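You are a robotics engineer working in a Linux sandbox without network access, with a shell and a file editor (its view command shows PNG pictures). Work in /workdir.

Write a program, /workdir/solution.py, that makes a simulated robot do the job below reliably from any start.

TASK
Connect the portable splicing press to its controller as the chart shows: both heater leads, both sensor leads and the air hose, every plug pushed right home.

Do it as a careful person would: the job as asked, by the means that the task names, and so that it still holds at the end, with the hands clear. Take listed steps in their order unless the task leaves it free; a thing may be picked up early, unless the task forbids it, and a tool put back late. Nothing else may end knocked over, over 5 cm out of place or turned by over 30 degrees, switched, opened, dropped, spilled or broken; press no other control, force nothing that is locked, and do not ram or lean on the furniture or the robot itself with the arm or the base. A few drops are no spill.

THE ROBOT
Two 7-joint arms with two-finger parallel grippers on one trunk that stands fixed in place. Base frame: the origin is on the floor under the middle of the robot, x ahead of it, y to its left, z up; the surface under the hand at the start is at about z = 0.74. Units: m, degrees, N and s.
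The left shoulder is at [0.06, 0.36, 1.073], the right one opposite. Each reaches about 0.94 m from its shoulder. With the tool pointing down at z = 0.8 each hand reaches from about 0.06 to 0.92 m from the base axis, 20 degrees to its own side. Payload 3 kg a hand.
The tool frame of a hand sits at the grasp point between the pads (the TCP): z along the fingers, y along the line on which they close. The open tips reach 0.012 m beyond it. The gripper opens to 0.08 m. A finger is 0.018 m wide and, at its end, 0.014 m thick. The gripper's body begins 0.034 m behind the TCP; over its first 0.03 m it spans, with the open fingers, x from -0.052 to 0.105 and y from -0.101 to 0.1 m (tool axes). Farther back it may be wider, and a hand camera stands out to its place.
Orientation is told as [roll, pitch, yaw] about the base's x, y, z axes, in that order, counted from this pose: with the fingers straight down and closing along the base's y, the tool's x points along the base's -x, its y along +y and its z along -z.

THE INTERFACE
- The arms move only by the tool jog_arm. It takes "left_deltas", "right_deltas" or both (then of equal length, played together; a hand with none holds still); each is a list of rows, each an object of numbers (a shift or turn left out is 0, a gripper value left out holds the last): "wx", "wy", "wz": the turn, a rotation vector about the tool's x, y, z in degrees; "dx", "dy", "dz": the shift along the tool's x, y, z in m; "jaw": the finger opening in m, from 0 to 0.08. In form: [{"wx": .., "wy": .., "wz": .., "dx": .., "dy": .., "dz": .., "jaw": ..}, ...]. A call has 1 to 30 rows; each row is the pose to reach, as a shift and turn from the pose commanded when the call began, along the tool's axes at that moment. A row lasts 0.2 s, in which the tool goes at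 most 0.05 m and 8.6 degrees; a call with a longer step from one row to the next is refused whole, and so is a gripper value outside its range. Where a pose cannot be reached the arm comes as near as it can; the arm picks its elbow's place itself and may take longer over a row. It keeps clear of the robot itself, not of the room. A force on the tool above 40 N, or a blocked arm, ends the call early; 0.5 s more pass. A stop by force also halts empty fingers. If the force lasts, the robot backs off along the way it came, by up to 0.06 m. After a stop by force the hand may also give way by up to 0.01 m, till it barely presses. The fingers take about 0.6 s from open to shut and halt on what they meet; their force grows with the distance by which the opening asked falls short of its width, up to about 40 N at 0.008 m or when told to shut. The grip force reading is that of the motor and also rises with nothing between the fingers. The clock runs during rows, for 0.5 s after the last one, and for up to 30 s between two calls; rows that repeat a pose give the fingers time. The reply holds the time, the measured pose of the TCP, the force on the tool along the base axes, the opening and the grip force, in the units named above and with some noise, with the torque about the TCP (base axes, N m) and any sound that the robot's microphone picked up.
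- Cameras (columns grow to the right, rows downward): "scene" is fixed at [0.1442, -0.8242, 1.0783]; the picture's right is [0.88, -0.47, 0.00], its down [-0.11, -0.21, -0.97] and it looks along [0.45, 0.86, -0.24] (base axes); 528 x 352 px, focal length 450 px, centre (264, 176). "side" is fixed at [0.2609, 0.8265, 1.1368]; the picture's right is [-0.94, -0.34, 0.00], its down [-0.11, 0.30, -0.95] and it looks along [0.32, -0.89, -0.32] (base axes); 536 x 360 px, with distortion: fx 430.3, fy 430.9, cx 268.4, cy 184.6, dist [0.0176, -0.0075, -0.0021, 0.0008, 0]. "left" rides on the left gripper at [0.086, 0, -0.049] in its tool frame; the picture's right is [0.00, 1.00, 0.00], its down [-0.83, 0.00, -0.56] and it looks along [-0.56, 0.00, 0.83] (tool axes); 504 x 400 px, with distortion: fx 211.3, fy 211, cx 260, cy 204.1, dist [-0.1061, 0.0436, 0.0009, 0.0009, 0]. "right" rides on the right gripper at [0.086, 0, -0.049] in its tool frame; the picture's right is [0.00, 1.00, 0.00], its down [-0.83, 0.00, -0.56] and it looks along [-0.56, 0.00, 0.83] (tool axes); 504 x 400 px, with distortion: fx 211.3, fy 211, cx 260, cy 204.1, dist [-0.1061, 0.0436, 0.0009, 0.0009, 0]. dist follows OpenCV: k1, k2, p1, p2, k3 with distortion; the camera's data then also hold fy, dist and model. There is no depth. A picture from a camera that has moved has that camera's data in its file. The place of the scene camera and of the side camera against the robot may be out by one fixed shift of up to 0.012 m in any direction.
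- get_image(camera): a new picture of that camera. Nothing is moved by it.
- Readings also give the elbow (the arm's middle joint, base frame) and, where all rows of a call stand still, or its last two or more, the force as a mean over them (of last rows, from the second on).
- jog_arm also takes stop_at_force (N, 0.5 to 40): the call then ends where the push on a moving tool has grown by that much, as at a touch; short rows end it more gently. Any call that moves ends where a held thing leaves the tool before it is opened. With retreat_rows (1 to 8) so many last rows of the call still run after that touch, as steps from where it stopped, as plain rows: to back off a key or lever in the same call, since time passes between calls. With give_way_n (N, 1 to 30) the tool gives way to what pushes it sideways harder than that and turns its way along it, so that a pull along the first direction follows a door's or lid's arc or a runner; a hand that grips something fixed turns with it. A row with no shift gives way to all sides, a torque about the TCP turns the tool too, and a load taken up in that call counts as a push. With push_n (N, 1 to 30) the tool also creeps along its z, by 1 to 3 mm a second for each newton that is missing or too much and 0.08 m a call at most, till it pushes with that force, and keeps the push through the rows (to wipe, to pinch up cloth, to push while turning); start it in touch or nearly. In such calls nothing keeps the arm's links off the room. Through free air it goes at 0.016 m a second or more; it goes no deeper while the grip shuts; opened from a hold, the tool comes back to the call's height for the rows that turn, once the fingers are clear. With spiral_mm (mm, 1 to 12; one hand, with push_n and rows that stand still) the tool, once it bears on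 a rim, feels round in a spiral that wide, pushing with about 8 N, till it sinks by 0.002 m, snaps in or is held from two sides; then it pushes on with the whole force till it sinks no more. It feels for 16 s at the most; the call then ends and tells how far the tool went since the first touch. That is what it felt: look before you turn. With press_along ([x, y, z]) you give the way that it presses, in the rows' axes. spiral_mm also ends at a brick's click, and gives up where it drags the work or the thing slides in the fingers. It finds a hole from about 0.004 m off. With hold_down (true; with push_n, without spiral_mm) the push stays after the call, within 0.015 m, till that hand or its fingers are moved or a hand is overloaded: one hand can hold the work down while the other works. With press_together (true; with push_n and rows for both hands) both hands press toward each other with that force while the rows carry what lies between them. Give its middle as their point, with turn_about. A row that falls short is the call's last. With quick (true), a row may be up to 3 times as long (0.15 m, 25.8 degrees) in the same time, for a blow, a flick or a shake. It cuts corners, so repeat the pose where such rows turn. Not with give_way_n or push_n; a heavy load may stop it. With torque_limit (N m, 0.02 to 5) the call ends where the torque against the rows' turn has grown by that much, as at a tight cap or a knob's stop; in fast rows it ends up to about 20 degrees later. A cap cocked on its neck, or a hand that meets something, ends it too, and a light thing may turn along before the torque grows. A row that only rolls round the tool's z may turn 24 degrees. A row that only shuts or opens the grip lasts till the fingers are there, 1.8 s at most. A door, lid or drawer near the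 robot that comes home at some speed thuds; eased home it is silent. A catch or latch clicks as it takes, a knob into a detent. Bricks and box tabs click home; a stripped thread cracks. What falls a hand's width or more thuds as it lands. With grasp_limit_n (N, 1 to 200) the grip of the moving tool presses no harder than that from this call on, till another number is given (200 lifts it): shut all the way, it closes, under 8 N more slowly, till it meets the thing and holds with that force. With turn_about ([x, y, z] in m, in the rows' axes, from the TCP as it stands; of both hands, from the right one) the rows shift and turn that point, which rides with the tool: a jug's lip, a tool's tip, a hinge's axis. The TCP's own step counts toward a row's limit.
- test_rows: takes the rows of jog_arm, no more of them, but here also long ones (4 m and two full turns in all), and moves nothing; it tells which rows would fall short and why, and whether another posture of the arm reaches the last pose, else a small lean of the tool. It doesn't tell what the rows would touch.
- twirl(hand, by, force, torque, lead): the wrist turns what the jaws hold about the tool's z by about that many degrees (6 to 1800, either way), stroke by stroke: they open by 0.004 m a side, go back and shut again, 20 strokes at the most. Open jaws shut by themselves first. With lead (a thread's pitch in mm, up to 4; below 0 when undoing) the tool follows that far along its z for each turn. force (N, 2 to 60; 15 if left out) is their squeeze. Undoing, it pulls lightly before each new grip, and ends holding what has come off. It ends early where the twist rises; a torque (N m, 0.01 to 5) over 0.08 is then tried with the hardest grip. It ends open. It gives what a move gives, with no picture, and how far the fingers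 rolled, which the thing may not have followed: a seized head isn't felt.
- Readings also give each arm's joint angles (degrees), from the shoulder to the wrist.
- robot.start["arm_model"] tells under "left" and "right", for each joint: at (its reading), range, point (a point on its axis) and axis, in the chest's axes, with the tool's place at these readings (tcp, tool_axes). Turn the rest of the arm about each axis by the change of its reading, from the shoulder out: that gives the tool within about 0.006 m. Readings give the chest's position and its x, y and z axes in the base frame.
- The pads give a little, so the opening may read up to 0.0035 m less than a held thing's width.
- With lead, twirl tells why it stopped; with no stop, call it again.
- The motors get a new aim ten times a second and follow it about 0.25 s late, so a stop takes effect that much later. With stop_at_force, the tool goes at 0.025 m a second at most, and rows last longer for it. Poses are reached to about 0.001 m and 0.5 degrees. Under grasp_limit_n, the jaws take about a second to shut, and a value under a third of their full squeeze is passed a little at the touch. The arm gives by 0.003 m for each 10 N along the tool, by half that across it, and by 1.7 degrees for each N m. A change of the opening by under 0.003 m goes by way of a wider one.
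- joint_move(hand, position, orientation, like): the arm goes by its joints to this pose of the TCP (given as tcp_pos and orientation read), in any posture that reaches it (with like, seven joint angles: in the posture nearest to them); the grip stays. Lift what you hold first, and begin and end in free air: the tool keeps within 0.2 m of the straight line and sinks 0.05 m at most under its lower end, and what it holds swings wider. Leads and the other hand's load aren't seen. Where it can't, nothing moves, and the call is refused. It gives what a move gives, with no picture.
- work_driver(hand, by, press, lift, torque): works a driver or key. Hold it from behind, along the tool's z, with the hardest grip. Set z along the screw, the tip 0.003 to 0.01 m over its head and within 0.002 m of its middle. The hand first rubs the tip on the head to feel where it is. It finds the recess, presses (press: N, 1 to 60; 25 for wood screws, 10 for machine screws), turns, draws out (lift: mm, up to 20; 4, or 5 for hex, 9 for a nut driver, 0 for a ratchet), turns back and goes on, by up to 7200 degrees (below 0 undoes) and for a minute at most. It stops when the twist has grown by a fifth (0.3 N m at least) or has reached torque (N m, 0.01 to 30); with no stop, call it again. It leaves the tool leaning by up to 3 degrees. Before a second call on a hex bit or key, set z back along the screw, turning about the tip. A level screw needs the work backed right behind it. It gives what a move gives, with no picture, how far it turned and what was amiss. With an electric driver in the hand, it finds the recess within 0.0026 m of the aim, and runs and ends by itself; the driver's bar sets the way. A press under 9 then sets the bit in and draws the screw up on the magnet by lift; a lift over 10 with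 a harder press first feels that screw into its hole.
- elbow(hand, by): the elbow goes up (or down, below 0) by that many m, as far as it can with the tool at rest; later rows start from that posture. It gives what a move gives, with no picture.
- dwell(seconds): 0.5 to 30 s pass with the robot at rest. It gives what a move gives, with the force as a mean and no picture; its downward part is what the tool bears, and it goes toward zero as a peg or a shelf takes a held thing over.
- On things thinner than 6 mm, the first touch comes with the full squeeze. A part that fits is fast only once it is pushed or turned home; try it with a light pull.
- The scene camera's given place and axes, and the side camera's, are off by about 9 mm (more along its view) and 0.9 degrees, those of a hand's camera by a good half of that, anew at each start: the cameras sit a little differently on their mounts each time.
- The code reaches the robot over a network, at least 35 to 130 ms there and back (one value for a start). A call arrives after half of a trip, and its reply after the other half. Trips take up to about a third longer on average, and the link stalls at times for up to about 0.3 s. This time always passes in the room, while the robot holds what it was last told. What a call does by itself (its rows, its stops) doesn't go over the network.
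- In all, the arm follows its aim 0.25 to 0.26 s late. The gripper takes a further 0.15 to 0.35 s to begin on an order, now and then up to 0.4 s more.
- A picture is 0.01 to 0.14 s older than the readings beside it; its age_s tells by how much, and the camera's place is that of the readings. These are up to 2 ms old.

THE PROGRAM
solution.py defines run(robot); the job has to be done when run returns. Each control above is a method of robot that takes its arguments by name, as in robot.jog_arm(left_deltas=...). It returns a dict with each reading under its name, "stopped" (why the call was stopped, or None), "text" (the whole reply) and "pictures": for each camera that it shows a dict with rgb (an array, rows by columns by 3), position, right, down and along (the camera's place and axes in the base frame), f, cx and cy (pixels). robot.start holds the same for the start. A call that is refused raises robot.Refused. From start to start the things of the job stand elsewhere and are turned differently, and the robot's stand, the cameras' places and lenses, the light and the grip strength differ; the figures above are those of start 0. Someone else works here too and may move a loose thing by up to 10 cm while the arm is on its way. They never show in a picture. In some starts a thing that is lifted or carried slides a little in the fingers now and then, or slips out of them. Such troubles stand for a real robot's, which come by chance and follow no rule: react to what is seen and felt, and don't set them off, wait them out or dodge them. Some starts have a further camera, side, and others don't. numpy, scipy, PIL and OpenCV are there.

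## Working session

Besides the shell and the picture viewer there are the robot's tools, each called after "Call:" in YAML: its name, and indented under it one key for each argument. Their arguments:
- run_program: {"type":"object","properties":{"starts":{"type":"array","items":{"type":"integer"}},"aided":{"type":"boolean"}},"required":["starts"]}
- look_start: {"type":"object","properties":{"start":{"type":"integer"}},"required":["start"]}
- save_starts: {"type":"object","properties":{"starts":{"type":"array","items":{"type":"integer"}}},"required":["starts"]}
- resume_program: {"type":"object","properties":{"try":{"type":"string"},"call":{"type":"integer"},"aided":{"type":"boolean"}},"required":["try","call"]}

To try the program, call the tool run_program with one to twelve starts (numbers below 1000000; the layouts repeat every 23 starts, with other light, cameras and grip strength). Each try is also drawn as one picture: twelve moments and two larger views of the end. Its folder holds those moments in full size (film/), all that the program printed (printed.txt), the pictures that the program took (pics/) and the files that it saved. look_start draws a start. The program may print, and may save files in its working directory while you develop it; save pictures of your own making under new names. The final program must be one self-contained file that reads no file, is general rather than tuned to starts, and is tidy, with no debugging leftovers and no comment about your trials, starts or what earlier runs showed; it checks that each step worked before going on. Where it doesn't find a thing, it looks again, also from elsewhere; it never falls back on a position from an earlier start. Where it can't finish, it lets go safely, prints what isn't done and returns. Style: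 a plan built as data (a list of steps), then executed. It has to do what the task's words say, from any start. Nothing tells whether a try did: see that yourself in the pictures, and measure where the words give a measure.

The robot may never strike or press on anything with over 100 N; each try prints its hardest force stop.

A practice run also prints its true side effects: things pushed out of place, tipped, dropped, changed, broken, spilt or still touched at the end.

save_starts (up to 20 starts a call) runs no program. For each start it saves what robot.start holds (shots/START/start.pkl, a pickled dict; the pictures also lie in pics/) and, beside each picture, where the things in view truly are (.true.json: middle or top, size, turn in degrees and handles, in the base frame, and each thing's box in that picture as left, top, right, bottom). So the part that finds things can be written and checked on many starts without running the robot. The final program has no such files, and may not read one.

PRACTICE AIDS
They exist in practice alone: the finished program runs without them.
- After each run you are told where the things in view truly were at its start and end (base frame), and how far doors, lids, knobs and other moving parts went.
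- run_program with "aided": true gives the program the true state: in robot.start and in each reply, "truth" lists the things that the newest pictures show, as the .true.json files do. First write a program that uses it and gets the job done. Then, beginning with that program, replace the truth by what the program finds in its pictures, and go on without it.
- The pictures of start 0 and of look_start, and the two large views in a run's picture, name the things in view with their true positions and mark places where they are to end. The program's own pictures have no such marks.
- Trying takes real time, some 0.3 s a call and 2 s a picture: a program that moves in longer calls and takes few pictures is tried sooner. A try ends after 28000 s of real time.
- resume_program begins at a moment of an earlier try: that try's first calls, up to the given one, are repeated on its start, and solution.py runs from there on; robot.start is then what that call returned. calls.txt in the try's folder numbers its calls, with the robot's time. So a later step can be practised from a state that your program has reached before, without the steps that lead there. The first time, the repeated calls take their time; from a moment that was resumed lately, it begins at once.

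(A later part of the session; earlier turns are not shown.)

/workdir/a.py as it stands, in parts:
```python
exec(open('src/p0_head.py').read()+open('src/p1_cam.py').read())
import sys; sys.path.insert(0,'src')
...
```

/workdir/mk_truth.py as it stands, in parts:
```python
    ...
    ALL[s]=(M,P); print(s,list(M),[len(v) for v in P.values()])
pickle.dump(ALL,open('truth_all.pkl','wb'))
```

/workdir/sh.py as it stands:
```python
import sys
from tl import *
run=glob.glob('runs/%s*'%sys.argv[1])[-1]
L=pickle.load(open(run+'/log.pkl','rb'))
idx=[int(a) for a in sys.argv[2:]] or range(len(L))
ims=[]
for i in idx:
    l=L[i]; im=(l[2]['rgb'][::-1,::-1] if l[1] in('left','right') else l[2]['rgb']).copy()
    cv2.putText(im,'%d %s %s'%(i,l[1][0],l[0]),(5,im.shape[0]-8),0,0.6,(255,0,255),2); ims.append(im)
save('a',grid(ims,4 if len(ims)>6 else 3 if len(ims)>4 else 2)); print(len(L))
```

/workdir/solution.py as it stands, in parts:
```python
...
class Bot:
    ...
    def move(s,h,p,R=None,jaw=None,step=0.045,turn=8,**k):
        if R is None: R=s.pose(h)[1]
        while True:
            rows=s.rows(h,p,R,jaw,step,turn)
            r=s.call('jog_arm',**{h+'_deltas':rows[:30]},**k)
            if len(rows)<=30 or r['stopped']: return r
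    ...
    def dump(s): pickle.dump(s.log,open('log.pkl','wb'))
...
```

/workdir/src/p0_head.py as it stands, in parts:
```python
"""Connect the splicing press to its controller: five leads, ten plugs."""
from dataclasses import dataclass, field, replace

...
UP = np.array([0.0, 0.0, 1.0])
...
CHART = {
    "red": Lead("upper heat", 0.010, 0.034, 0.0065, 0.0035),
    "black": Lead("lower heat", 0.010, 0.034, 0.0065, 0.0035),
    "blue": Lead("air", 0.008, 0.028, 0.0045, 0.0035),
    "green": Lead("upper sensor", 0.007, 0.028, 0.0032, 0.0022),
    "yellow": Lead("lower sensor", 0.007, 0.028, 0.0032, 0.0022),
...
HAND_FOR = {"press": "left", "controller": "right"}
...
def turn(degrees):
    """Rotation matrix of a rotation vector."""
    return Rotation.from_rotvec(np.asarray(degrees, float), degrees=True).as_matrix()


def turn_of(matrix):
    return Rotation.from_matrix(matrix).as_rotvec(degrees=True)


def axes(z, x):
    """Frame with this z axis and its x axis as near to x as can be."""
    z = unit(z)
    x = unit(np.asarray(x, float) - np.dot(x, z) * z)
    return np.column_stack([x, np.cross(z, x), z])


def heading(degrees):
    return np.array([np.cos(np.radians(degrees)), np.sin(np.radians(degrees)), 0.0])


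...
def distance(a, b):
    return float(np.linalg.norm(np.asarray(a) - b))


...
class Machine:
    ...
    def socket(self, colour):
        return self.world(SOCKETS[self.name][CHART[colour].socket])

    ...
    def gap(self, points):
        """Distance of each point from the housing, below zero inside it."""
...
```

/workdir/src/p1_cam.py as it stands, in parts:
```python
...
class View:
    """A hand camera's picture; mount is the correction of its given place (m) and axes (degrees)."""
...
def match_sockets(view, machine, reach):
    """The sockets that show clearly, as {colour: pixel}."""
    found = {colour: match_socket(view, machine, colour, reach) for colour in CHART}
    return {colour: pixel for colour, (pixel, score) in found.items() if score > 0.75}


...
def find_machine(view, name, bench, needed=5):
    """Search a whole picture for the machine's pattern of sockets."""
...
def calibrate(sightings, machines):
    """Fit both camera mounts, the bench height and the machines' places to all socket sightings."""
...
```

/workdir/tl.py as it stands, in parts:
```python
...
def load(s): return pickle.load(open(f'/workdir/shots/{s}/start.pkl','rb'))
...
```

```bash
cd /workdir; sed -i 's/^from dataclasses import dataclass, field, replace/import re\nfrom dataclasses import dataclass, field, replace/' src/p0_head.py
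cat > src/p3_arm.py <<'E'


# ---------------------------------------------------------------- the hand's shape

@dataclass
class Pose:
    position: np.ndarray
    frame: np.ndarray

    def shifted(self, by):
        return Pose(self.position + by, self.frame)

    def raised_to(self, z):
        return self.shifted(UP * max(z - self.position[2], 0.0))

    def world(self, local):
        return np.asarray(local) @ self.frame.T + self.position

    def local(self, points):
        return (np.asarray(points) - self.position) @ self.frame

    def towards(self, other, share):
        return Pose(self.position + share * (other.position - self.position),
                    turn(share * turn_of(other.frame @ self.frame.T)) @ self.frame)

    def steps_to(self, other, shift, degrees):
        count = int(max(1, np.ceil(distance(self.position, other.position) / shift),
                        np.ceil(np.linalg.norm(turn_of(other.frame @ self.frame.T)) / degrees)))
        return [self.towards(other, (k + 1) / count) for k in range(count)]


LEVEL = np.diag([-1.0, 1.0, -1.0])
CAMERA = Pose(np.array([0.086, 0, -0.049]), axes([-0.5624, 0, 0.8269], [0, 1, 0]))
OPEN = 0.08


def outline(low, high, step=0.008):
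    """Points along the edges of a box."""
    lines = [np.linspace(a, b, int(np.ceil((b - a) / step)) + 1) for a, b in zip(low, high)]
    points = np.stack(np.meshgrid(*lines), axis=-1).reshape(-1, 3)
    return points[(np.isclose(points, low) | np.isclose(points, high)).sum(axis=1) >= 2]


HAND_BODY = np.vstack([
    outline((-0.020, -0.101, -0.050), (0.020, 0.101, -0.034)),
    outline((-0.026, -0.103, -0.075), (0.026, 0.103, -0.060), 0.015),
    outline((-0.032, -0.104, -0.100), (0.032, 0.104, -0.088), 0.015),
    outline((-0.052, -0.020, -0.080), (-0.028, 0.020, -0.044)),
    outline((0.075, -0.014, -0.070), (0.100, 0.014, -0.044), 0.015),
    outline((-0.050, -0.050, -0.220), (0.050, 0.050, -0.110), 0.025)])
FINGER = np.vstack([outline((-0.009, 0, -0.008), (0.009, 0.014, 0.012), 0.02),
                    outline((-0.011, 0.008, -0.034), (0.011, 0.026, -0.022), 0.03)])


def hand_points(jaw):
    finger = FINGER + [0, jaw / 2, 0]
    return np.vstack([HAND_BODY, finger, finger * [1, -1, 1]])


def grip_frame(pin, up, lean, camera_side):
    """Tool axes that hold a plug from above, the fingers leaning towards its pin; the camera is on the
    pin's side (+1) or on the cord's side (-1)."""
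    sin, cos = np.sin(np.radians(lean)), np.cos(np.radians(lean))
    return axes(pin * sin - up * cos, camera_side * (pin * cos + up * sin))


def viewpoint(target, azimuth, elevation, reach, roll=0.0):
    """Tool pose that puts the target in the middle of the hand camera's picture."""
    along = heading(azimuth) * np.cos(np.radians(elevation)) - UP * np.sin(np.radians(elevation))
    frame = axes(along, np.cross(UP, heading(azimuth))) @ turn([0, 0, roll]) @ CAMERA.frame.T
    return Pose(target - reach * along - frame @ CAMERA.position, frame)


# ---------------------------------------------------------------- the robot

class Trouble(Exception):
    """Something did not turn out as planned."""


class Link:
    """The robot's controls, its latest readings and everything it has heard."""

    def __init__(self, robot):
        self.robot, self.readings, self.sounds = robot, robot.start, []

    def call(self, control, **arguments):
        try:
            reply = getattr(self.robot, control)(**arguments)
        except self.robot.Refused as refusal:
            raise Trouble(f"{control} was refused: {refusal}")
        if "left_tcp_pos" in reply:
            self.readings = reply
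        for line in re.findall(r"heard: (.*)", reply["text"]):
            self.sounds += re.findall(r"[a-z]+", line)
        return reply


class Arm:
    def __init__(self, link, hand):
        self.link, self.hand, self.mount = link, hand, np.zeros(6)
        self.outward = 1 if hand == "left" else -1

    def reading(self, name):
        return np.array(self.link.readings[f"{self.hand}_{name}"], float)

    @property
    def pose(self):
        return Pose(self.reading("tcp_pos"),
                    Rotation.from_euler("xyz", self.reading("orientation"), degrees=True).as_matrix() @ LEVEL)

    @property
    def width(self):
        return float(self.reading("gripper_width"))

    def rows(self, poses, jaw=None):
        here, grip = self.pose, {} if jaw is None else {"jaw": float(jaw)}
        moves = [np.r_[here.local(pose.position), turn_of(here.frame.T @ pose.frame)] for pose in poses]
        return [dict(zip(("dx", "dy", "dz", "wx", "wy", "wz"), move.tolist()), **grip) for move in moves]

    def jog(self, rows, **options):
        """Play the rows; the answer tells why they were stopped, if they were."""
        return self.link.call("jog_arm", **{f"{self.hand}_deltas": rows}, **options)["stopped"]

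    def follow(self, *waypoints, jaw=None, step=0.04, rest=0, **options):
        poses = [self.pose]
        for waypoint in waypoints:
            poses += poses[-1].steps_to(waypoint, step, 8)
        poses = poses[1:] + poses[-1:] * rest
        for first in range(0, len(poses), 30):
            stopped = self.jog(self.rows(poses[first:first + 30], jaw), **options)
            if stopped:
                return stopped
        return None

    def settle(self, pose, within=0.0005):
        for _ in range(3):
            if distance(self.pose.position, pose.position) > within:
                self.follow(pose, rest=1)

    def set_jaw(self, jaw):
        self.jog([{"jaw": float(jaw)}] * 2)

    def look(self):
        return View(self.link.call("get_image", camera=self.hand)["pictures"][self.hand], self.hand, self.mount)
E
cat > src/x_collect.py <<'E'

import pickle, time
TRUTH=%TRUTH%
VIEWS={"press": [(0,45,.36,0),(-30,40,.22,-35),(0,25,.19,0),(30,40,.22,35)],
       "controller": [(0,45,.36,0),(-45,65,.22,0),(0,35,.18,0),(45,65,.22,0)]}
def run(robot):
    link=Link(robot); arms={h:Arm(link,h) for h in('left','right')}; log=[]
    def snap(a,tag):
        v=a.look(); log.append((tag,a.hand,v.picture,{k:x for k,x in link.readings.items() if k!='pictures'})); return v
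    def park(a): a.follow(Pose(np.array([0.36,0.5*a.outward,1.06]),LEVEL))
    M={}; S=[]
    try:
        park(arms['right'])
        for name,h in HAND_FOR.items():
            a=arms[h]
            for p in [None,(0.5,0.18,1.02),(0.6,0.18,1.02),(0.42,0.15,1.0)]:
                if p: a.follow(Pose(np.array(p)*[1,a.outward,1],LEVEL),rest=1)
                v=snap(a,'find') if p else View(robot.start['pictures'][h],h,a.mount)
                m=find_machine(v,name,0.74)
                if m: break
            print(name,p,m); M[name]=m
            mid=np.mean([m.socket(c) for c in CHART],axis=0)
            if h=='right': a.follow(Pose(np.array([0.5,-0.2,1.03]),LEVEL))
            for az,el,d,roll in VIEWS[name]:
                st=a.follow(viewpoint(mid,m.yaw+az,el,d,roll),rest=2); v=snap(a,'cal'); seen=match_sockets(v,m,0.016); S.append((v,name,seen))
                print(az,len(seen),st,a.reading('joint angles'))
            eye=m.world([-0.28-(0.02 if h=='right' else 0),0.08*a.outward,0]); eye[2]=0.74+0.29
            a.follow(Pose(eye-LEVEL@CAMERA.position,LEVEL),rest=1); snap(a,'overview')
            k=min(TRUTH,key=lambda k:distance(TRUTH[k][0][:2],M['press'].origin[:2])+abs(TRUTH[k][0][2]-M['press'].yaw)*0.005)
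            for c,ps in TRUTH[k][1].items():
                p=np.array(ps[0 if h=='left' else -1]); 
                if p[1]*a.outward<-0.05: continue
                u=heading(min(p[3],80) if h=='left' else p[3]); R=grip_frame(u,UP,30 if h=='left' else 42,-a.outward)
                for z in (0.85 if h=='left' else 0.81,0.88,0.92,0.95):
                    pose=Pose(np.r_[p[:2]-u[:2]*0.01,z],R)
                    if min(mm.gap(pose.world(hand_points(0.04))).min() for mm in M.values())>0.025: break
                st=a.follow(a.pose.raised_to(0.94),pose.raised_to(0.94),pose,jaw=0.035,rest=1); snap(a,'hover '+c); print(c,z,st,a.reading('joint angles'))
            a.follow(a.pose.raised_to(0.98),jaw=0.08)
            park(a)
        t=time.process_time(); r=calibrate(S,M); print(k,r,time.process_time()-t)
        a=arms['left']; 
        print(link.call('test_rows',left_deltas=a.rows([Pose(np.array([0.6,0.1,0.76]),grip_frame(heading(x),UP,30,-1)) for x in (0,60,90,120)])))
    finally:
        pickle.dump(log,open('log.pkl','wb'))
E
cat > mk_collect.py <<'E'
import pickle,numpy as np
A=pickle.load(open('truth_all.pkl','rb'))
T={s:([round(float(x),3) for x in (*M['press'][0][:2],M['press'][1])],{c:[[round(float(x),3) for x in (*p,np.degrees(np.arctan2(u[1],u[0])))] for p,u in ps] for c,ps in P.items()}) for s,(M,P) in A.items()}
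open('solution.py','w').write(''.join(open('src/'+f).read() for f in('p0_head.py','p1_cam.py','p3_arm.py','x_collect.py')).replace('%TRUTH%',repr(T)))
E
python mk_collect.py; python -c "import solution"
```

```text
(no output)
```

Call:
run_program:
  starts: [23,24,25]
  aided: true

```text
start 23: the program ran to its end; ended at 67 s after 47 calls; force stops 0; side effects: none; picture: runs/009_start23/film.png
truly, at the start (base frame, m): red heater lead middle [0.647, 0.095, 0.749]; red heater plug middle [0.655, 0.388, 0.75], turned 7.0 degrees; red heater plug middle [0.579, -0.192, 0.75], turned 163.0 degrees; black heater lead middle [0.499, 0.056, 0.745]; black heater plug middle [0.488, 0.353, 0.75], turned 2.0 degrees; black heater plug middle [0.508, -0.24, 0.75], turned -173.0 degrees; blue air hose middle [0.618, -0.013, 0.744]; blue air plug middle [0.602, 0.276, 0.748], turned -8.0 degrees; blue air plug middle [0.633, -0.302, 0.748], turned -6.0 degrees; green sensor lead middle [0.501, -0.137, 0.743]; green sensor plug middle [0.445, 0.151, 0.747], turned 11.0 degrees; green sensor plug middle [0.557, -0.425, 0.747], turned -169.0 degrees; yellow sensor lead middle [0.588, -0.138, 0.743]; yellow sensor plug middle [0.536, 0.151, 0.747], turned 10.0 degrees; yellow sensor plug middle [0.638, -0.426, 0.747], turned -170.0 degrees; portable splicing press middle [0.74, 0.147, 0.824], turned -100.0 degrees
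truly, at the end (base frame, m): red heater lead middle [0.647, 0.095, 0.749]; red heater plug middle [0.655, 0.388, 0.75], turned 7.0 degrees; red heater plug middle [0.579, -0.192, 0.75], turned 163.0 degrees; black heater lead middle [0.499, 0.056, 0.745]; black heater plug middle [0.488, 0.353, 0.75], turned 2.0 degrees; black heater plug middle [0.508, -0.24, 0.75], turned -173.0 degrees; blue air hose middle [0.618, -0.013, 0.744]; blue air plug middle [0.602, 0.276, 0.748], turned -8.0 degrees; blue air plug middle [0.633, -0.302, 0.748], turned -6.0 degrees; green sensor lead middle [0.501, -0.137, 0.743]; green sensor plug middle [0.445, 0.151, 0.747], turned 11.0 degrees; green sensor plug middle [0.557, -0.425, 0.747], turned -169.0 degrees; yellow sensor lead middle [0.588, -0.138, 0.743]; yellow sensor plug middle [0.536, 0.151, 0.747], turned 10.0 degrees; yellow sensor plug middle [0.638, -0.426, 0.747], turned -170.0 degrees
pped': None, 'text': 'every row is in reach', 'every row is in reach': '', 'truth': [{'name': 'red heater lead', 'centre': [0.647, 0.095, 0.749], 'corners': [[0.658, 0.362, 0.75], [0.658, 0.362, 0.75], [0.587, -0.167, 0.75], [0.587, -0.167, 0.75]], 'top_z': 0.759}, {'name': 'red heater plug', 'centre': [0.655, 0.388, 0.75], 'size': [0.02, 0.02, 0.057], 'yaw': 7.0, 'tilt': 90, 'foot_top_z': [0.736, 0.764]}, {'name': 'red heater plug', 'centre': [0.579, -0.192, 0.75], 'size': [0.02, 0.02, 0.057], 'yaw': 163.0, 'tilt': 90, 'foot_top_z': [0.736, 0.764]}, {'name': 'black heater lead', 'centre': [0.499, 0.056, 0.745], 'corners': [[0.508, -0.214, 0.75], [0.489, 0.326, 0.75], [0.489, 0.326, 0.75], [0.508, -0.214, 0.75]], 'top_z': 0.751}, {'name': 'black heater plug', 'centre': [0.488, 0.353, 0.75], 'size': [0.02, 0.02, 0.057], 'yaw': 2.0, 'tilt':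 90, 'foot_top_z': [0.739, 0.761]}, {'name': 'black heater plug', 'centre': [0.508, -0.24, 0.75], 'size': [0.02, 0.02, 0.057], 'yaw': -173.0, 'tilt': 89, 'foot_top_z': [0.739, 0.761]}, {'name': 'blue air hose', 'centre': [0.618, -0.013, 0.744], 'corners': [[0.635, -0.278, 0.748], [0.6, 0.253, 0.748], [0.6, 0.253, 0.748], [0.635, -0.278, 0.748]], 'top_z': 0.748}, {'name': 'blue air plug', 'centre': [0.602, 0.276, 0.748], 'size': [0.016, 0.016, 0.051], 'yaw': -8.0, 'tilt': 90, 'foot_top_z': [0.74, 0.756]}, {'name': 'blue air plug', 'centre': [0.633, -0.302, 0.748], 'size': [0.016, 0.016, 0.051], 'yaw': -6.0, 'tilt': 90, 'foot_top_z': [0.74, 0.756]}, {'name': 'green sensor lead', 'centre': [0.501, -0.137, 0.743], 'corners': [[0.553, -0.402, 0.747], [0.45, 0.128, 0.747], [0.45, 0.128, 0.747], [0.553, -0.402, 0.747]], 'top_z': 0.747}, {'name': 'green sensor plug', 'centre': [0.445, 0.151, 0.747], 'size': [0.014, 0.014, 0.051], 'yaw': 11.0, 'tilt': 90, 'foot_top_z': [0.74, 0.754]}, {'name': 'green sensor plug', 'centre': [0.557, -0.425, 0.747], 'size': [0.014, 0.014, 0.051], 'yaw': -169.0, 'tilt': 90, 'foot_top_z': [0.74, 0.754]}, {'name': 'yellow sensor lead', 'centre': [0.588, -0.138, 0.743], 'corners': [[0.634, -0.403, 0.747], [0.54, 0.128, 0.747], [0.54, 0.128, 0.747], [0.634, -0.403, 0.747]], 'top_z': 0.747}, {'name': 'yellow sensor plug', 'centre': [0.536, 0.151, 0.747], 'size': [0.014, 0.014, 0.051], 'yaw': 10.0, 'tilt': 90, 'foot_top_z': [0.74, 0.754]}, {'name': 'yellow sensor plug', 'centre': [0.638, -0.426, 0.747], 'size': [0.014, 0.014, 0.051], 'yaw': -170.0, 'tilt': 90, 'foot_top_z': [0.74, 0.754]}], 'pictures': {}}

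start 24: the program ran to its end; ended at 68 s after 45 calls; force stops 0; side effects: none; picture: runs/009_start24/film.png
truly, at the start (base frame, m): red heater lead middle [0.527, 0.011, 0.744]; red heater plug middle [0.518, 0.307, 0.75], turned 2.0 degrees; red heater plug middle [0.536, -0.285, 0.75], turned -178.0 degrees; black heater lead middle [0.445, -0.042, 0.745]; black heater plug middle [0.454, 0.254, 0.75], turned 180.0 degrees; black heater plug middle [0.467, -0.337, 0.75], turned 9.0 degrees; blue air hose middle [0.562, -0.082, 0.744]; blue air plug middle [0.556, 0.212, 0.748], turned -179.0 degrees; blue air plug middle [0.569, -0.375, 0.748], turned -179.0 degrees; green sensor lead middle [0.378, -0.114, 0.743]; green sensor plug middle [0.373, 0.179, 0.747], turned 1.0 degrees; green sensor plug middle [0.383, -0.408, 0.747], turned -179.0 degrees; yellow sensor lead middle [0.458, -0.207, 0.743]; yellow sensor plug middle [0.49, 0.082, 0.747], turned -4.0 degrees; yellow sensor plug middle [0.429, -0.497, 0.747], turned 176.0 degrees; portable splicing press middle [0.707, 0.109, 0.824], turned -100.0 degrees
truly, at the end (base frame, m): red heater lead middle [0.527, 0.011, 0.744]; red heater plug middle [0.518, 0.307, 0.75], turned 2.0 degrees; red heater plug middle [0.536, -0.285, 0.75], turned -178.0 degrees; black heater lead middle [0.445, -0.042, 0.745]; black heater plug middle [0.454, 0.254, 0.75], turned 180.0 degrees; black heater plug middle [0.467, -0.337, 0.75], turned 9.0 degrees; blue air hose middle [0.562, -0.082, 0.744]; blue air plug middle [0.556, 0.212, 0.748], turned -179.0 degrees; blue air plug middle [0.569, -0.375, 0.748], turned -179.0 degrees; green sensor lead middle [0.378, -0.114, 0.743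]; green sensor plug middle [0.373, 0.179, 0.747], turned 1.0 degrees; green sensor plug middle [0.383, -0.408, 0.747], turned -179.0 degrees; yellow sensor lead middle [0.458, -0.207, 0.743]; yellow sensor plug middle [0.49, 0.082, 0.747], turned -4.0 degrees; yellow sensor plug middle [0.429, -0.497, 0.747], turned 176.0 degrees
 None, 'text': 'every row is in reach', 'every row is in reach': '', 'truth': [{'name': 'red heater lead', 'centre': [0.527, 0.011, 0.744], 'corners': [[0.535, -0.259, 0.75], [0.519, 0.281, 0.75], [0.519, 0.281, 0.75], [0.535, -0.259, 0.75]], 'top_z': 0.751}, {'name': 'red heater plug', 'centre': [0.518, 0.307, 0.75], 'size': [0.02, 0.02, 0.057], 'yaw': 2.0, 'tilt': 90, 'foot_top_z': [0.74, 0.76]}, {'name': 'red heater plug', 'centre': [0.536, -0.285, 0.75], 'size': [0.02, 0.02, 0.057], 'yaw': -178.0, 'tilt': 90, 'foot_top_z': [0.74, 0.76]}, {'name': 'black heater lead', 'centre': [0.445, -0.042, 0.745], 'corners': [[0.463, -0.311, 0.75], [0.454, 0.227, 0.75], [0.454, 0.227, 0.75], [0.463, -0.311, 0.75]], 'top_z': 0.75}, {'name': 'black heater plug', 'centre': [0.454, 0.254, 0.75], 'size': [0.02, 0.02, 0.057], 'yaw': 180.0, 'tilt': 90, 'foot_top_z': [0.737, 0.762]}, {'name': 'black heater plug', 'centre': [0.467, -0.337, 0.75], 'size': [0.02, 0.02, 0.057], 'yaw': 9.0, 'tilt': 90, 'foot_top_z': [0.737, 0.762]}, {'name': 'blue air hose', 'centre': [0.562, -0.082, 0.744], 'corners': [[0.568, -0.352, 0.748], [0.556, 0.188, 0.748], [0.556, 0.188, 0.748], [0.568, -0.352, 0.748]], 'top_z': 0.748}, {'name': 'blue air plug', 'centre': [0.556, 0.212, 0.748], 'size': [0.016, 0.016, 0.051], 'yaw': -179.0, 'tilt': 90, 'foot_top_z': [0.74, 0.756]}, {'name': 'blue air plug', 'centre': [0.569, -0.375, 0.748], 'size': [0.016, 0.016, 0.051], 'yaw': -179.0, 'tilt':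 90, 'foot_top_z': [0.74, 0.756]}, {'name': 'green sensor lead', 'centre': [0.378, -0.114, 0.743], 'corners': [[0.382, -0.384, 0.747], [0.374, 0.156, 0.747], [0.374, 0.156, 0.747], [0.382, -0.384, 0.747]], 'top_z': 0.747}, {'name': 'green sensor plug', 'centre': [0.373, 0.179, 0.747], 'size': [0.014, 0.014, 0.051], 'yaw': 1.0, 'tilt': 90, 'foot_top_z': [0.74, 0.754]}, {'name': 'green sensor plug', 'centre': [0.383, -0.408, 0.747], 'size': [0.014, 0.014, 0.051], 'yaw': -179.0, 'tilt': 90, 'foot_top_z': [0.74, 0.754]}, {'name': 'yellow sensor lead', 'centre': [0.458, -0.207, 0.743], 'corners': [[0.489, 0.059, 0.747], [0.489, 0.059, 0.747], [0.431, -0.474, 0.747], [0.431, -0.474, 0.747]], 'top_z': 0.747}, {'name': 'yellow sensor plug', 'centre': [0.49, 0.082, 0.747], 'size': [0.014, 0.014, 0.051], 'yaw': -4.0, 'tilt': 90, 'foot_top_z': [0.74, 0.754]}, {'name': 'yellow sensor plug', 'centre': [0.429, -0.497, 0.747], 'size': [0.014, 0.014, 0.051], 'yaw': 176.0, 'tilt': 90, 'foot_top_z': [0.74, 0.754]}], 'pictures': {}}

start 25: the program ran to its end; ended at 70 s after 47 calls; force stops 0; side effects: none; picture: runs/009_start25/film.png
truly, at the start (base frame, m): red heater lead middle [0.553, 0.171, 0.745]; red heater plug middle [0.568, 0.467, 0.75], turned 175.0 degrees; red heater plug middle [0.545, -0.125, 0.75], turned -3.0 degrees; black heater lead middle [0.442, 0.111, 0.745]; black heater plug middle [0.447, 0.408, 0.75], turned -1.0 degrees; black heater plug middle [0.419, -0.184, 0.75], turned 174.0 degrees; blue air hose middle [0.579, 0.097, 0.745]; blue air plug middle [0.577, 0.391, 0.748], turned -180.0 degrees; blue air plug middle [0.579, -0.197, 0.748], turned -8.0 degrees; green sensor lead middle [0.422, -0.018, 0.743]; green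 sensor plug middle [0.383, 0.273, 0.747], turned 8.0 degrees; green sensor plug middle [0.461, -0.308, 0.747], turned -177.0 degrees; yellow sensor lead middle [0.581, -0.061, 0.745]; yellow sensor plug middle [0.638, 0.142, 0.763], turned 65.0 degrees; yellow sensor plug middle [0.616, -0.348, 0.747], turned 6.0 degrees; portable splicing press middle [0.71, 0.277, 0.824], turned -89.0 degrees
truly, at the end (base frame, m): red heater lead middle [0.553, 0.171, 0.745]; red heater plug middle [0.568, 0.467, 0.75], turned 175.0 degrees; red heater plug middle [0.545, -0.125, 0.75], turned -3.0 degrees; black heater lead middle [0.442, 0.111, 0.745]; black heater plug middle [0.447, 0.408, 0.75], turned -1.0 degrees; black heater plug middle [0.419, -0.184, 0.75], turned 174.0 degrees; blue air hose middle [0.579, 0.097, 0.745]; blue air plug middle [0.577, 0.391, 0.748], turned -180.0 degrees; blue air plug middle [0.579, -0.197, 0.748], turned -8.0 degrees; green sensor lead middle [0.422, -0.018, 0.743]; green sensor plug middle [0.383, 0.273, 0.747], turned 8.0 degrees; green sensor plug middle [0.461, -0.308, 0.747], turned -177.0 degrees; yellow sensor lead middle [0.581, -0.061, 0.745]; yellow sensor plug middle [0.638, 0.142, 0.763], turned 65.0 degrees; yellow sensor plug middle [0.616, -0.348, 0.747], turned 6.0 degrees
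 None, 'text': 'every row is in reach', 'every row is in reach': '', 'truth': [{'name': 'red heater lead', 'centre': [0.553, 0.171, 0.745], 'corners': [[0.546, -0.099, 0.75], [0.565, 0.441, 0.75], [0.565, 0.441, 0.75], [0.546, -0.099, 0.75]], 'top_z': 0.75}, {'name': 'red heater plug', 'centre': [0.568, 0.467, 0.75], 'size': [0.02, 0.02, 0.057], 'yaw': 175.0, 'tilt': 90, 'foot_top_z': [0.737, 0.762]}, {'name': 'red heater plug', 'centre': [0.545, -0.125, 0.75], 'size': [0.02, 0.02, 0.057], 'yaw': -3.0, 'tilt': 90, 'foot_top_z': [0.737, 0.762]}, {'name': 'black heater lead', 'centre': [0.442, 0.111, 0.745], 'corners': [[0.447, 0.381, 0.75], [0.447, 0.381, 0.75], [0.422, -0.158, 0.75], [0.422, -0.158, 0.75]], 'top_z': 0.751}, {'name': 'black heater plug', 'centre': [0.447, 0.408, 0.75], 'size': [0.02, 0.02, 0.057], 'yaw': -1.0, 'tilt': 90, 'foot_top_z': [0.737, 0.762]}, {'name': 'black heater plug', 'centre': [0.419, -0.184, 0.75], 'size': [0.02, 0.02, 0.057], 'yaw': 174.0, 'tilt': 90, 'foot_top_z': [0.737, 0.762]}, {'name': 'blue air hose', 'centre': [0.579, 0.097, 0.745], 'corners': [[0.58, -0.173, 0.749], [0.577, 0.367, 0.748], [0.577, 0.367, 0.748], [0.58, -0.173, 0.749]], 'top_z': 0.749}, {'name': 'blue air plug', 'centre': [0.577, 0.391, 0.748], 'size': [0.016, 0.016, 0.051], 'yaw': -180.0, 'tilt': 90, 'foot_top_z': [0.738, 0.757]}, {'name': 'blue air plug', 'centre': [0.579, -0.197, 0.748], 'size': [0.016, 0.016, 0.051], 'yaw': -8.0, 'tilt': 89, 'foot_top_z': [0.738, 0.758]}, {'name': 'green sensor lead', 'centre': [0.422, -0.018, 0.743], 'corners': [[0.459, -0.285, 0.747], [0.386, 0.25, 0.747], [0.386, 0.25, 0.747], [0.459, -0.285, 0.747]], 'top_z': 0.747}, {'name': 'green sensor plug', 'centre': [0.383, 0.273, 0.747], 'size': [0.014, 0.014, 0.051], 'yaw': 8.0, 'tilt':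 90, 'foot_top_z': [0.74, 0.754]}, {'name': 'green sensor plug', 'centre': [0.461, -0.308, 0.747], 'size': [0.014, 0.014, 0.051], 'yaw': -177.0, 'tilt': 90, 'foot_top_z': [0.74, 0.754]}, {'name': 'yellow sensor lead', 'centre': [0.581, -0.061, 0.745], 'corners': [[0.613, -0.325, 0.747], [0.616, 0.149, 0.759], [0.558, 0.147, 0.748], [0.613, -0.325, 0.747]], 'top_z': 0.759}, {'name': 'yellow sensor plug', 'centre': [0.638, 0.142, 0.763], 'size': [0.014, 0.014, 0.051], 'yaw': 65.0, 'tilt': 99, 'foot_top_z': [0.749, 0.776]}, {'name': 'yellow sensor plug', 'centre': [0.616, -0.348, 0.747], 'size': [0.014, 0.014, 0.051], 'yaw': 6.0, 'tilt': 90, 'foot_top_z': [0.738, 0.755]}], 'pictures': {}}
```

```bash
cd /workdir; for s in 23 25; do cut -c1-900 runs/009_start$s/printed.txt | grep -v "^{'stopped"; done; ls -la --time-style=full-iso runs/009_start2*/log.pkl; sed -i "s/run=glob.glob('runs\/%s\*'%sys.argv\[1\])\[-1\]/run=sorted(glob.glob('runs\/%s*'%sys.argv[1]))[-1]/" sh.py; python sh.py 009_start25
```

```text
press None Machine(name='press', origin=array([0.67907713, 0.15788374, 0.74437399]), yaw=np.float64(-10.322759846811017))
0 5 None [ 14.1 -13.1   6.8 139.2  -0.6  43.2  11.1]
-30 5 None [  8.7  15.4  -0.7 120.6  40.4  44.5 -35.2]
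0 5 None [ 44.5  16.1 -21.2 139.8  19.   -5.2  -4.5]
30 5 None [ 82.6  35.1 -57.1 112.5   1.3  48.8  22.8]
red 0.92 None [ 63.6  37.9 -62.4 120.5   5.   38.5  83.9]
black 0.85 None [ 89.8  32.  -72.6 151.4   1.4  23.   97.4]
blue 0.92 None [ 81.5  35.5 -66.8 125.1   3.8  43.9  95. ]
green 0.85 None [113.9  44.8 -70.8 138.9  24.2  45.3 102.6]
yellow 0.85 None [ 96.2  49.2 -64.4 124.5  22.5  47.5  98.4]
controller None Machine(name='controller', origin=array([ 0.71524887, -0.19774007,  0.73575067]), yaw=np.float64(0.738871143859133))
0 5 None [  2.9  -5.9  15.6 136.3  -2.4  39.1  19.5]
-45 5 None [ 4.  31.9 11.1 93.6  2.1 60.  56.7]
0 5 None [  8.1  23.4   5.3 123.8 -26.2  13.7  36.3]
45 5 None [ -3.4  34.1  21.7  91.3 -18.2  66.  -21. ]
red 0.81 None [  5.6  43.9  25.9  99.1 -44.4  82.1 -18.9]
black 0.81 None [  0.3  29.3  27.8 126.  -55.3  67.3 -21.6]
blue 0.88 None [ -4.3  32.5  24.5 106.9 -53.2  75.  -36.4]
green 0.81 None [-15.8  24.6  18.8 132.3 -76.9  50.8 -32.8]
yellow 0.81 None [-13.8  33.6  17.8 117.2 -73.8  54.  -40.3]
0 ({'left': array([-0.00082167, -0.00131243,  0.00502147,  0.04815411,  0.06580911,
       -0.10384884]), 'right': array([ 0.00063149,  0.00093062, -0.00318165, -0.2695047 ,  0.22763971,
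       -0.12446686])}, {'press': Machine(name='press', origin=array([0.68038655, 0.15701354, 0.73973974]), yaw=np.float64(-10.184037599066029)), 'controller': Machine(name='controller', origin=array([ 0.71542087, -0.19498336,  0.73973974]), yaw=np.float64(0.9131187970559036))}, 0.07693923431584437) 0.41566101700000013
press None Machine(name='press', origin=array([0.65797183, 0.27034544, 0.72905933]), yaw=np.float64(1.3334615640845986))
0 5 None [ 6.200e+00 -2.070e+01  6.300e+00  1.486e+02 -1.000e-01  4.160e+01
  1.370e+01]
-30 5 None [  6.9  10.4  -8.4 130.7  46.7  40.3 -40.4]
0 5 None [ 42.1  14.4 -23.5 145.7  35.2  -9.2 -14.3]
30 5 None [ 90.3  46.7 -72.6 120.9  22.   48.6  12.3]
red 0.92 None [ 78.9  52.3 -79.4 137.1  39.9  34.1  52.7]
black 0.85 None [ 98.4  49.4 -75.  157.2  49.5  25.   57.9]
blue 0.92 None [ 87.   54.8 -80.5 134.6  38.   40.3  61.3]
green 0.85 None [128.9  57.2 -79.5 158.7  50.3  43.4  78.2]
yellow 0.92 None [ 46.1  18.6 -20.2 131.8  36.8   1.5 -25.6]
controller None Machine(name='controller', origin=array([ 0.66857491, -0.05488552,  0.74328174]), yaw=np.float64(-0.10505509184740001))
0 5 None [ 23.1  -2.5  12.4 130.8  -8.3  42.9  41.3]
-45 5 None [19.7 31.8  7.6 92.7  5.4 58.8 68.2]
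0 5 None [ 28.5  23.7  -0.2 120.  -28.7  20.4  54.1]
45 5 None [ 12.4  34.1  17.9  88.9 -13.6  68.  -10.6]
red 0.88 None [ 19.5  31.5  19.9 105.9 -40.9  80.4 -28.1]
black 0.81 None [ 18.   24.2  19.7 132.  -40.5  65.5 -14.3]
blue 0.88 None [ 14.6  28.9  16.  109.7 -43.6  75.3 -33. ]
green 0.81 None [  8.3  17.6  12.4 143.4 -61.9  52.1 -23.3]
yellow 0.81 None [  4.3  32.1   8.4 117.4 -61.6  55.4 -38. ]
2 ({'left': array([ 0.0052978 , -0.00121068, -0.0138095 , -0.19493787,  0.03200691,
        0.03946531]), 'right': array([-0.0045382 ,  0.00555518,  0.0051672 ,  0.21994567, -0.19801706,
       -0.42335844])}, {'press': Machine(name='press', origin=array([0.65004434, 0.27614827, 0.74072887]), yaw=np.float64(1.3187356210350534)), 'controller': Machine(name='controller', origin=array([ 0.67469175, -0.06079087,  0.74072887]), yaw=np.float64(0.3038428938179032))}, 0.068312531406022) 0.4357974040000001
-rw-r--r-- 1 agent agent 12197550 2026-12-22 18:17:24.208608279 +0000 runs/009_start23/log.pkl
-rw-r--r-- 1 agent agent 11587775 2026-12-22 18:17:25.068608240 +0000 runs/009_start24/log.pkl
-rw-r--r-- 1 agent agent 12197631 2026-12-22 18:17:29.828608026 +0000 runs/009_start25/log.pkl
20
```

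View /workdir/v/a.png

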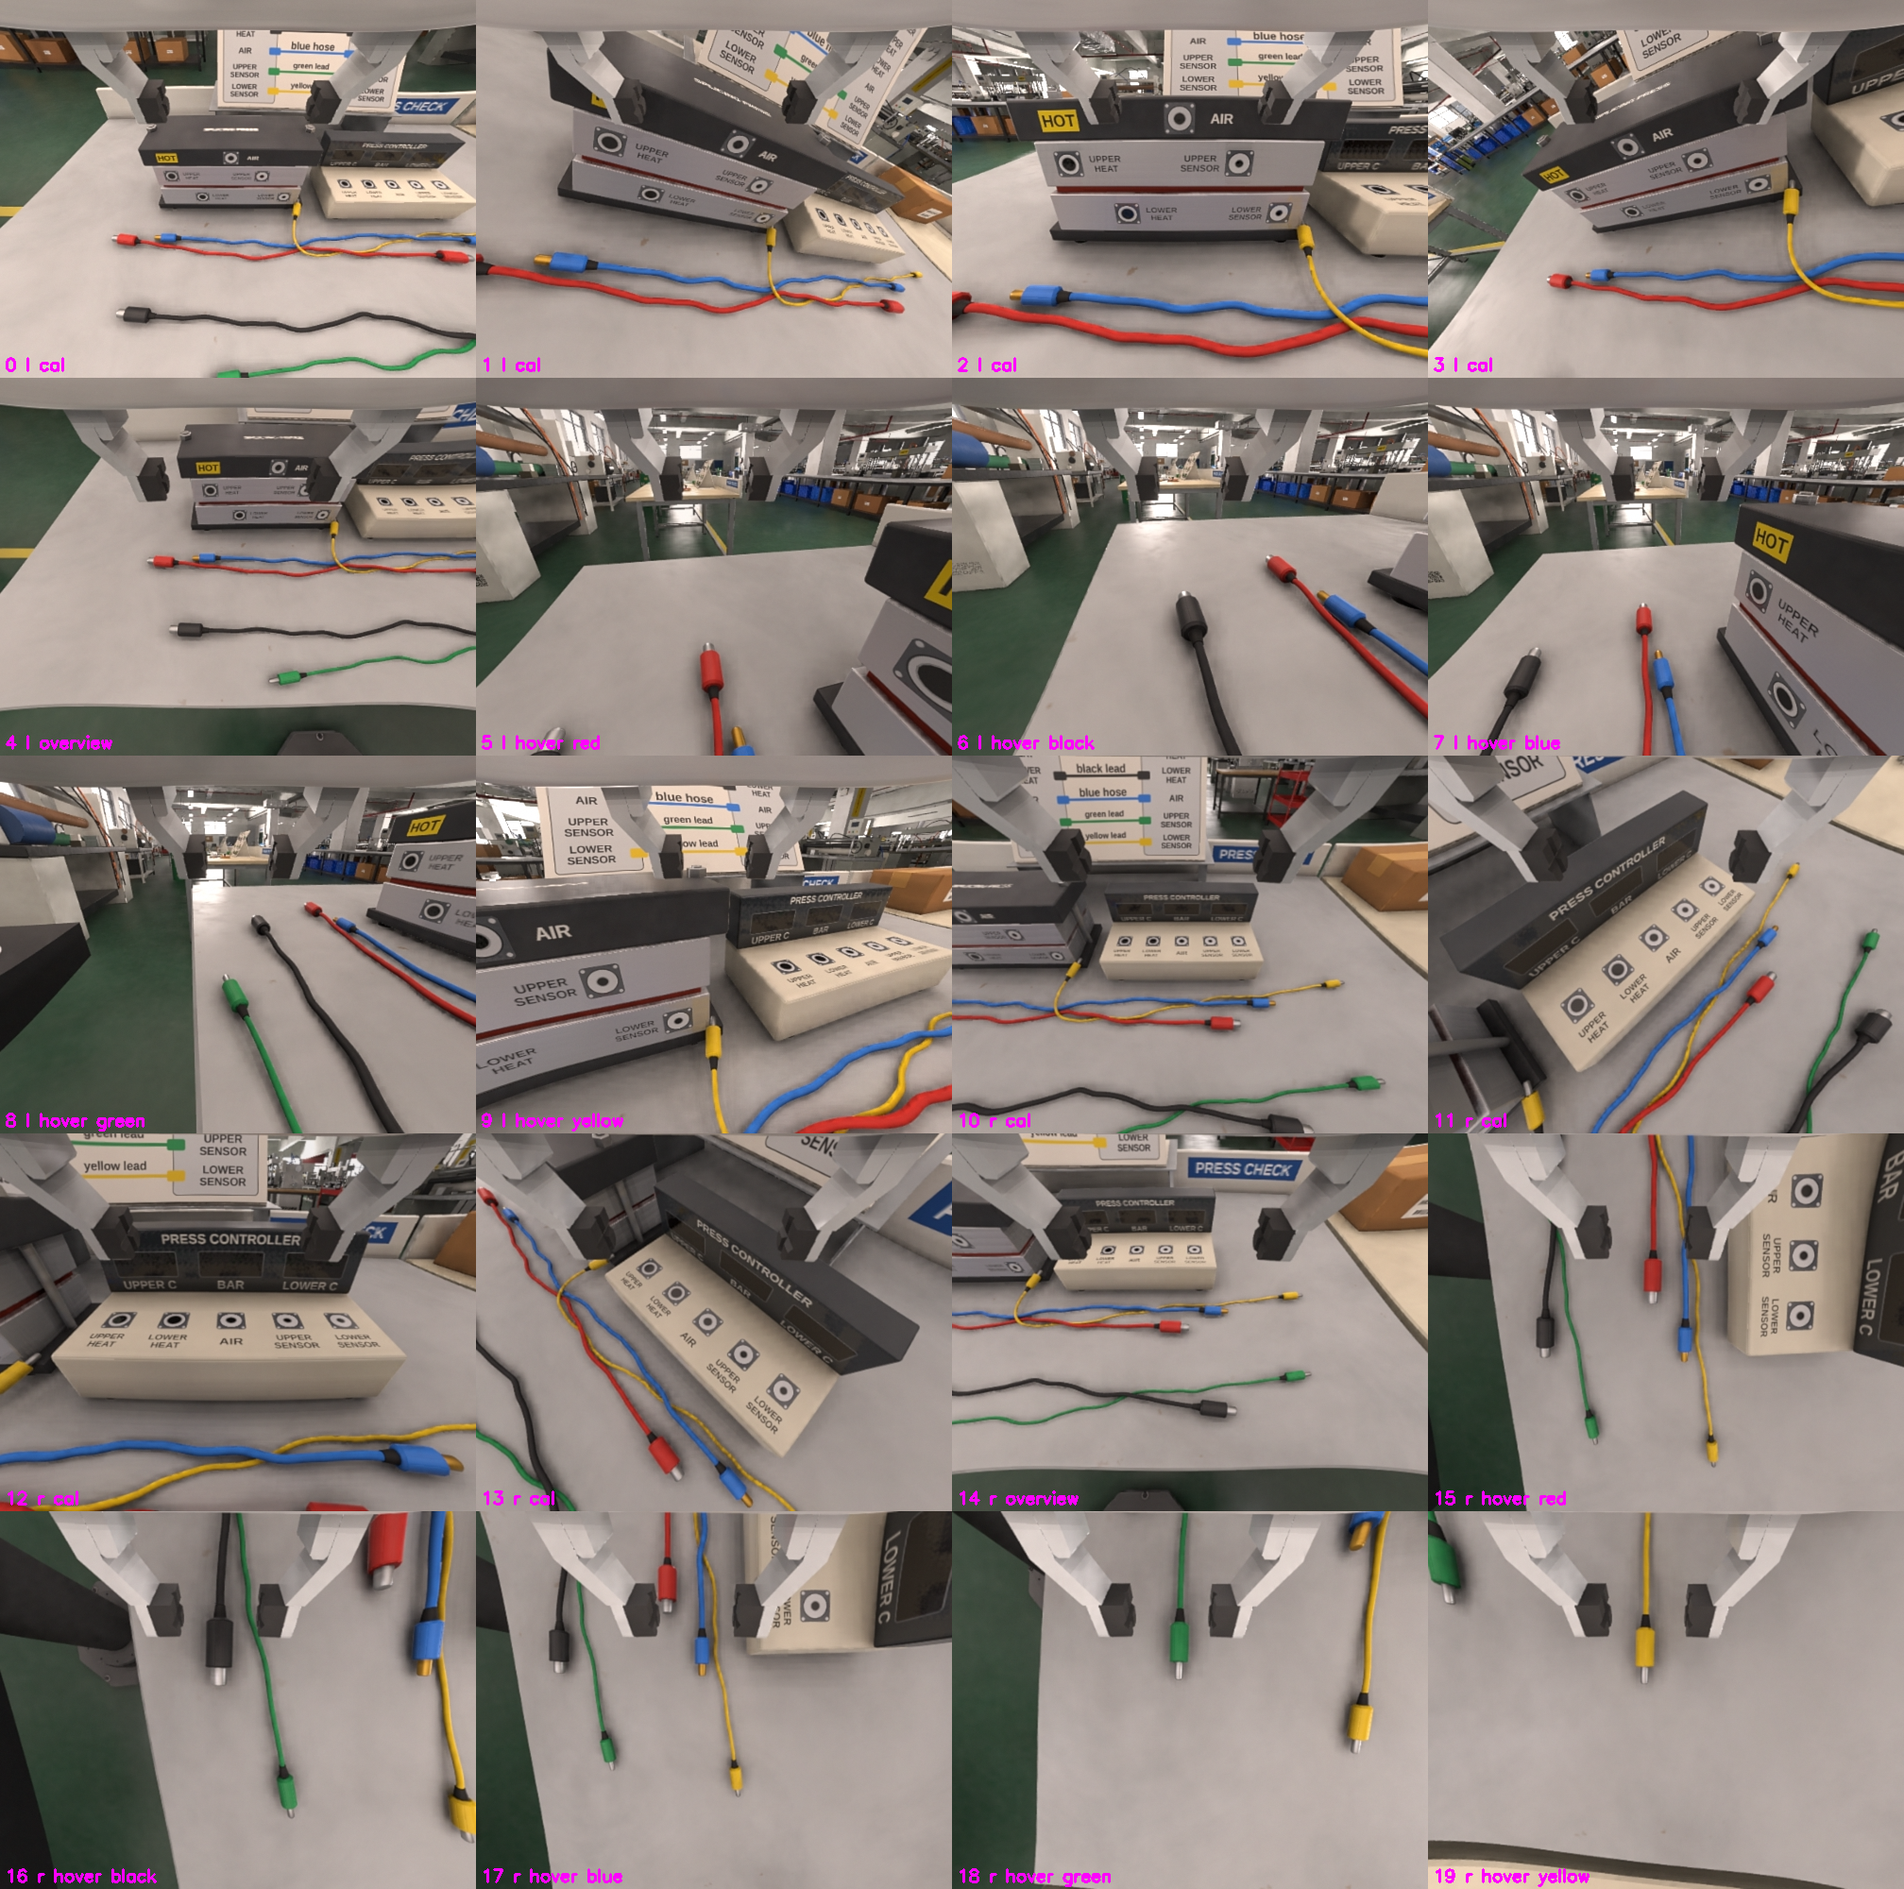

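```bash
cd /workdir; sed -i "/print(link.call('test_rows'/d; s/print(c,z,st,a.reading('joint angles'))/st and print(c,st)/; s/print(az,len(seen),st,a.reading('joint angles'))/print(len(seen),end=' ')/; s/print(name,p,m);/print(p);/; s/print(k,r,time.process_time()-t)/print(k,r[1]['press'].origin[2].round(4),round(r[2],2))/" src/x_collect.py; python mk_collect.py
```

```text
(no output)
```

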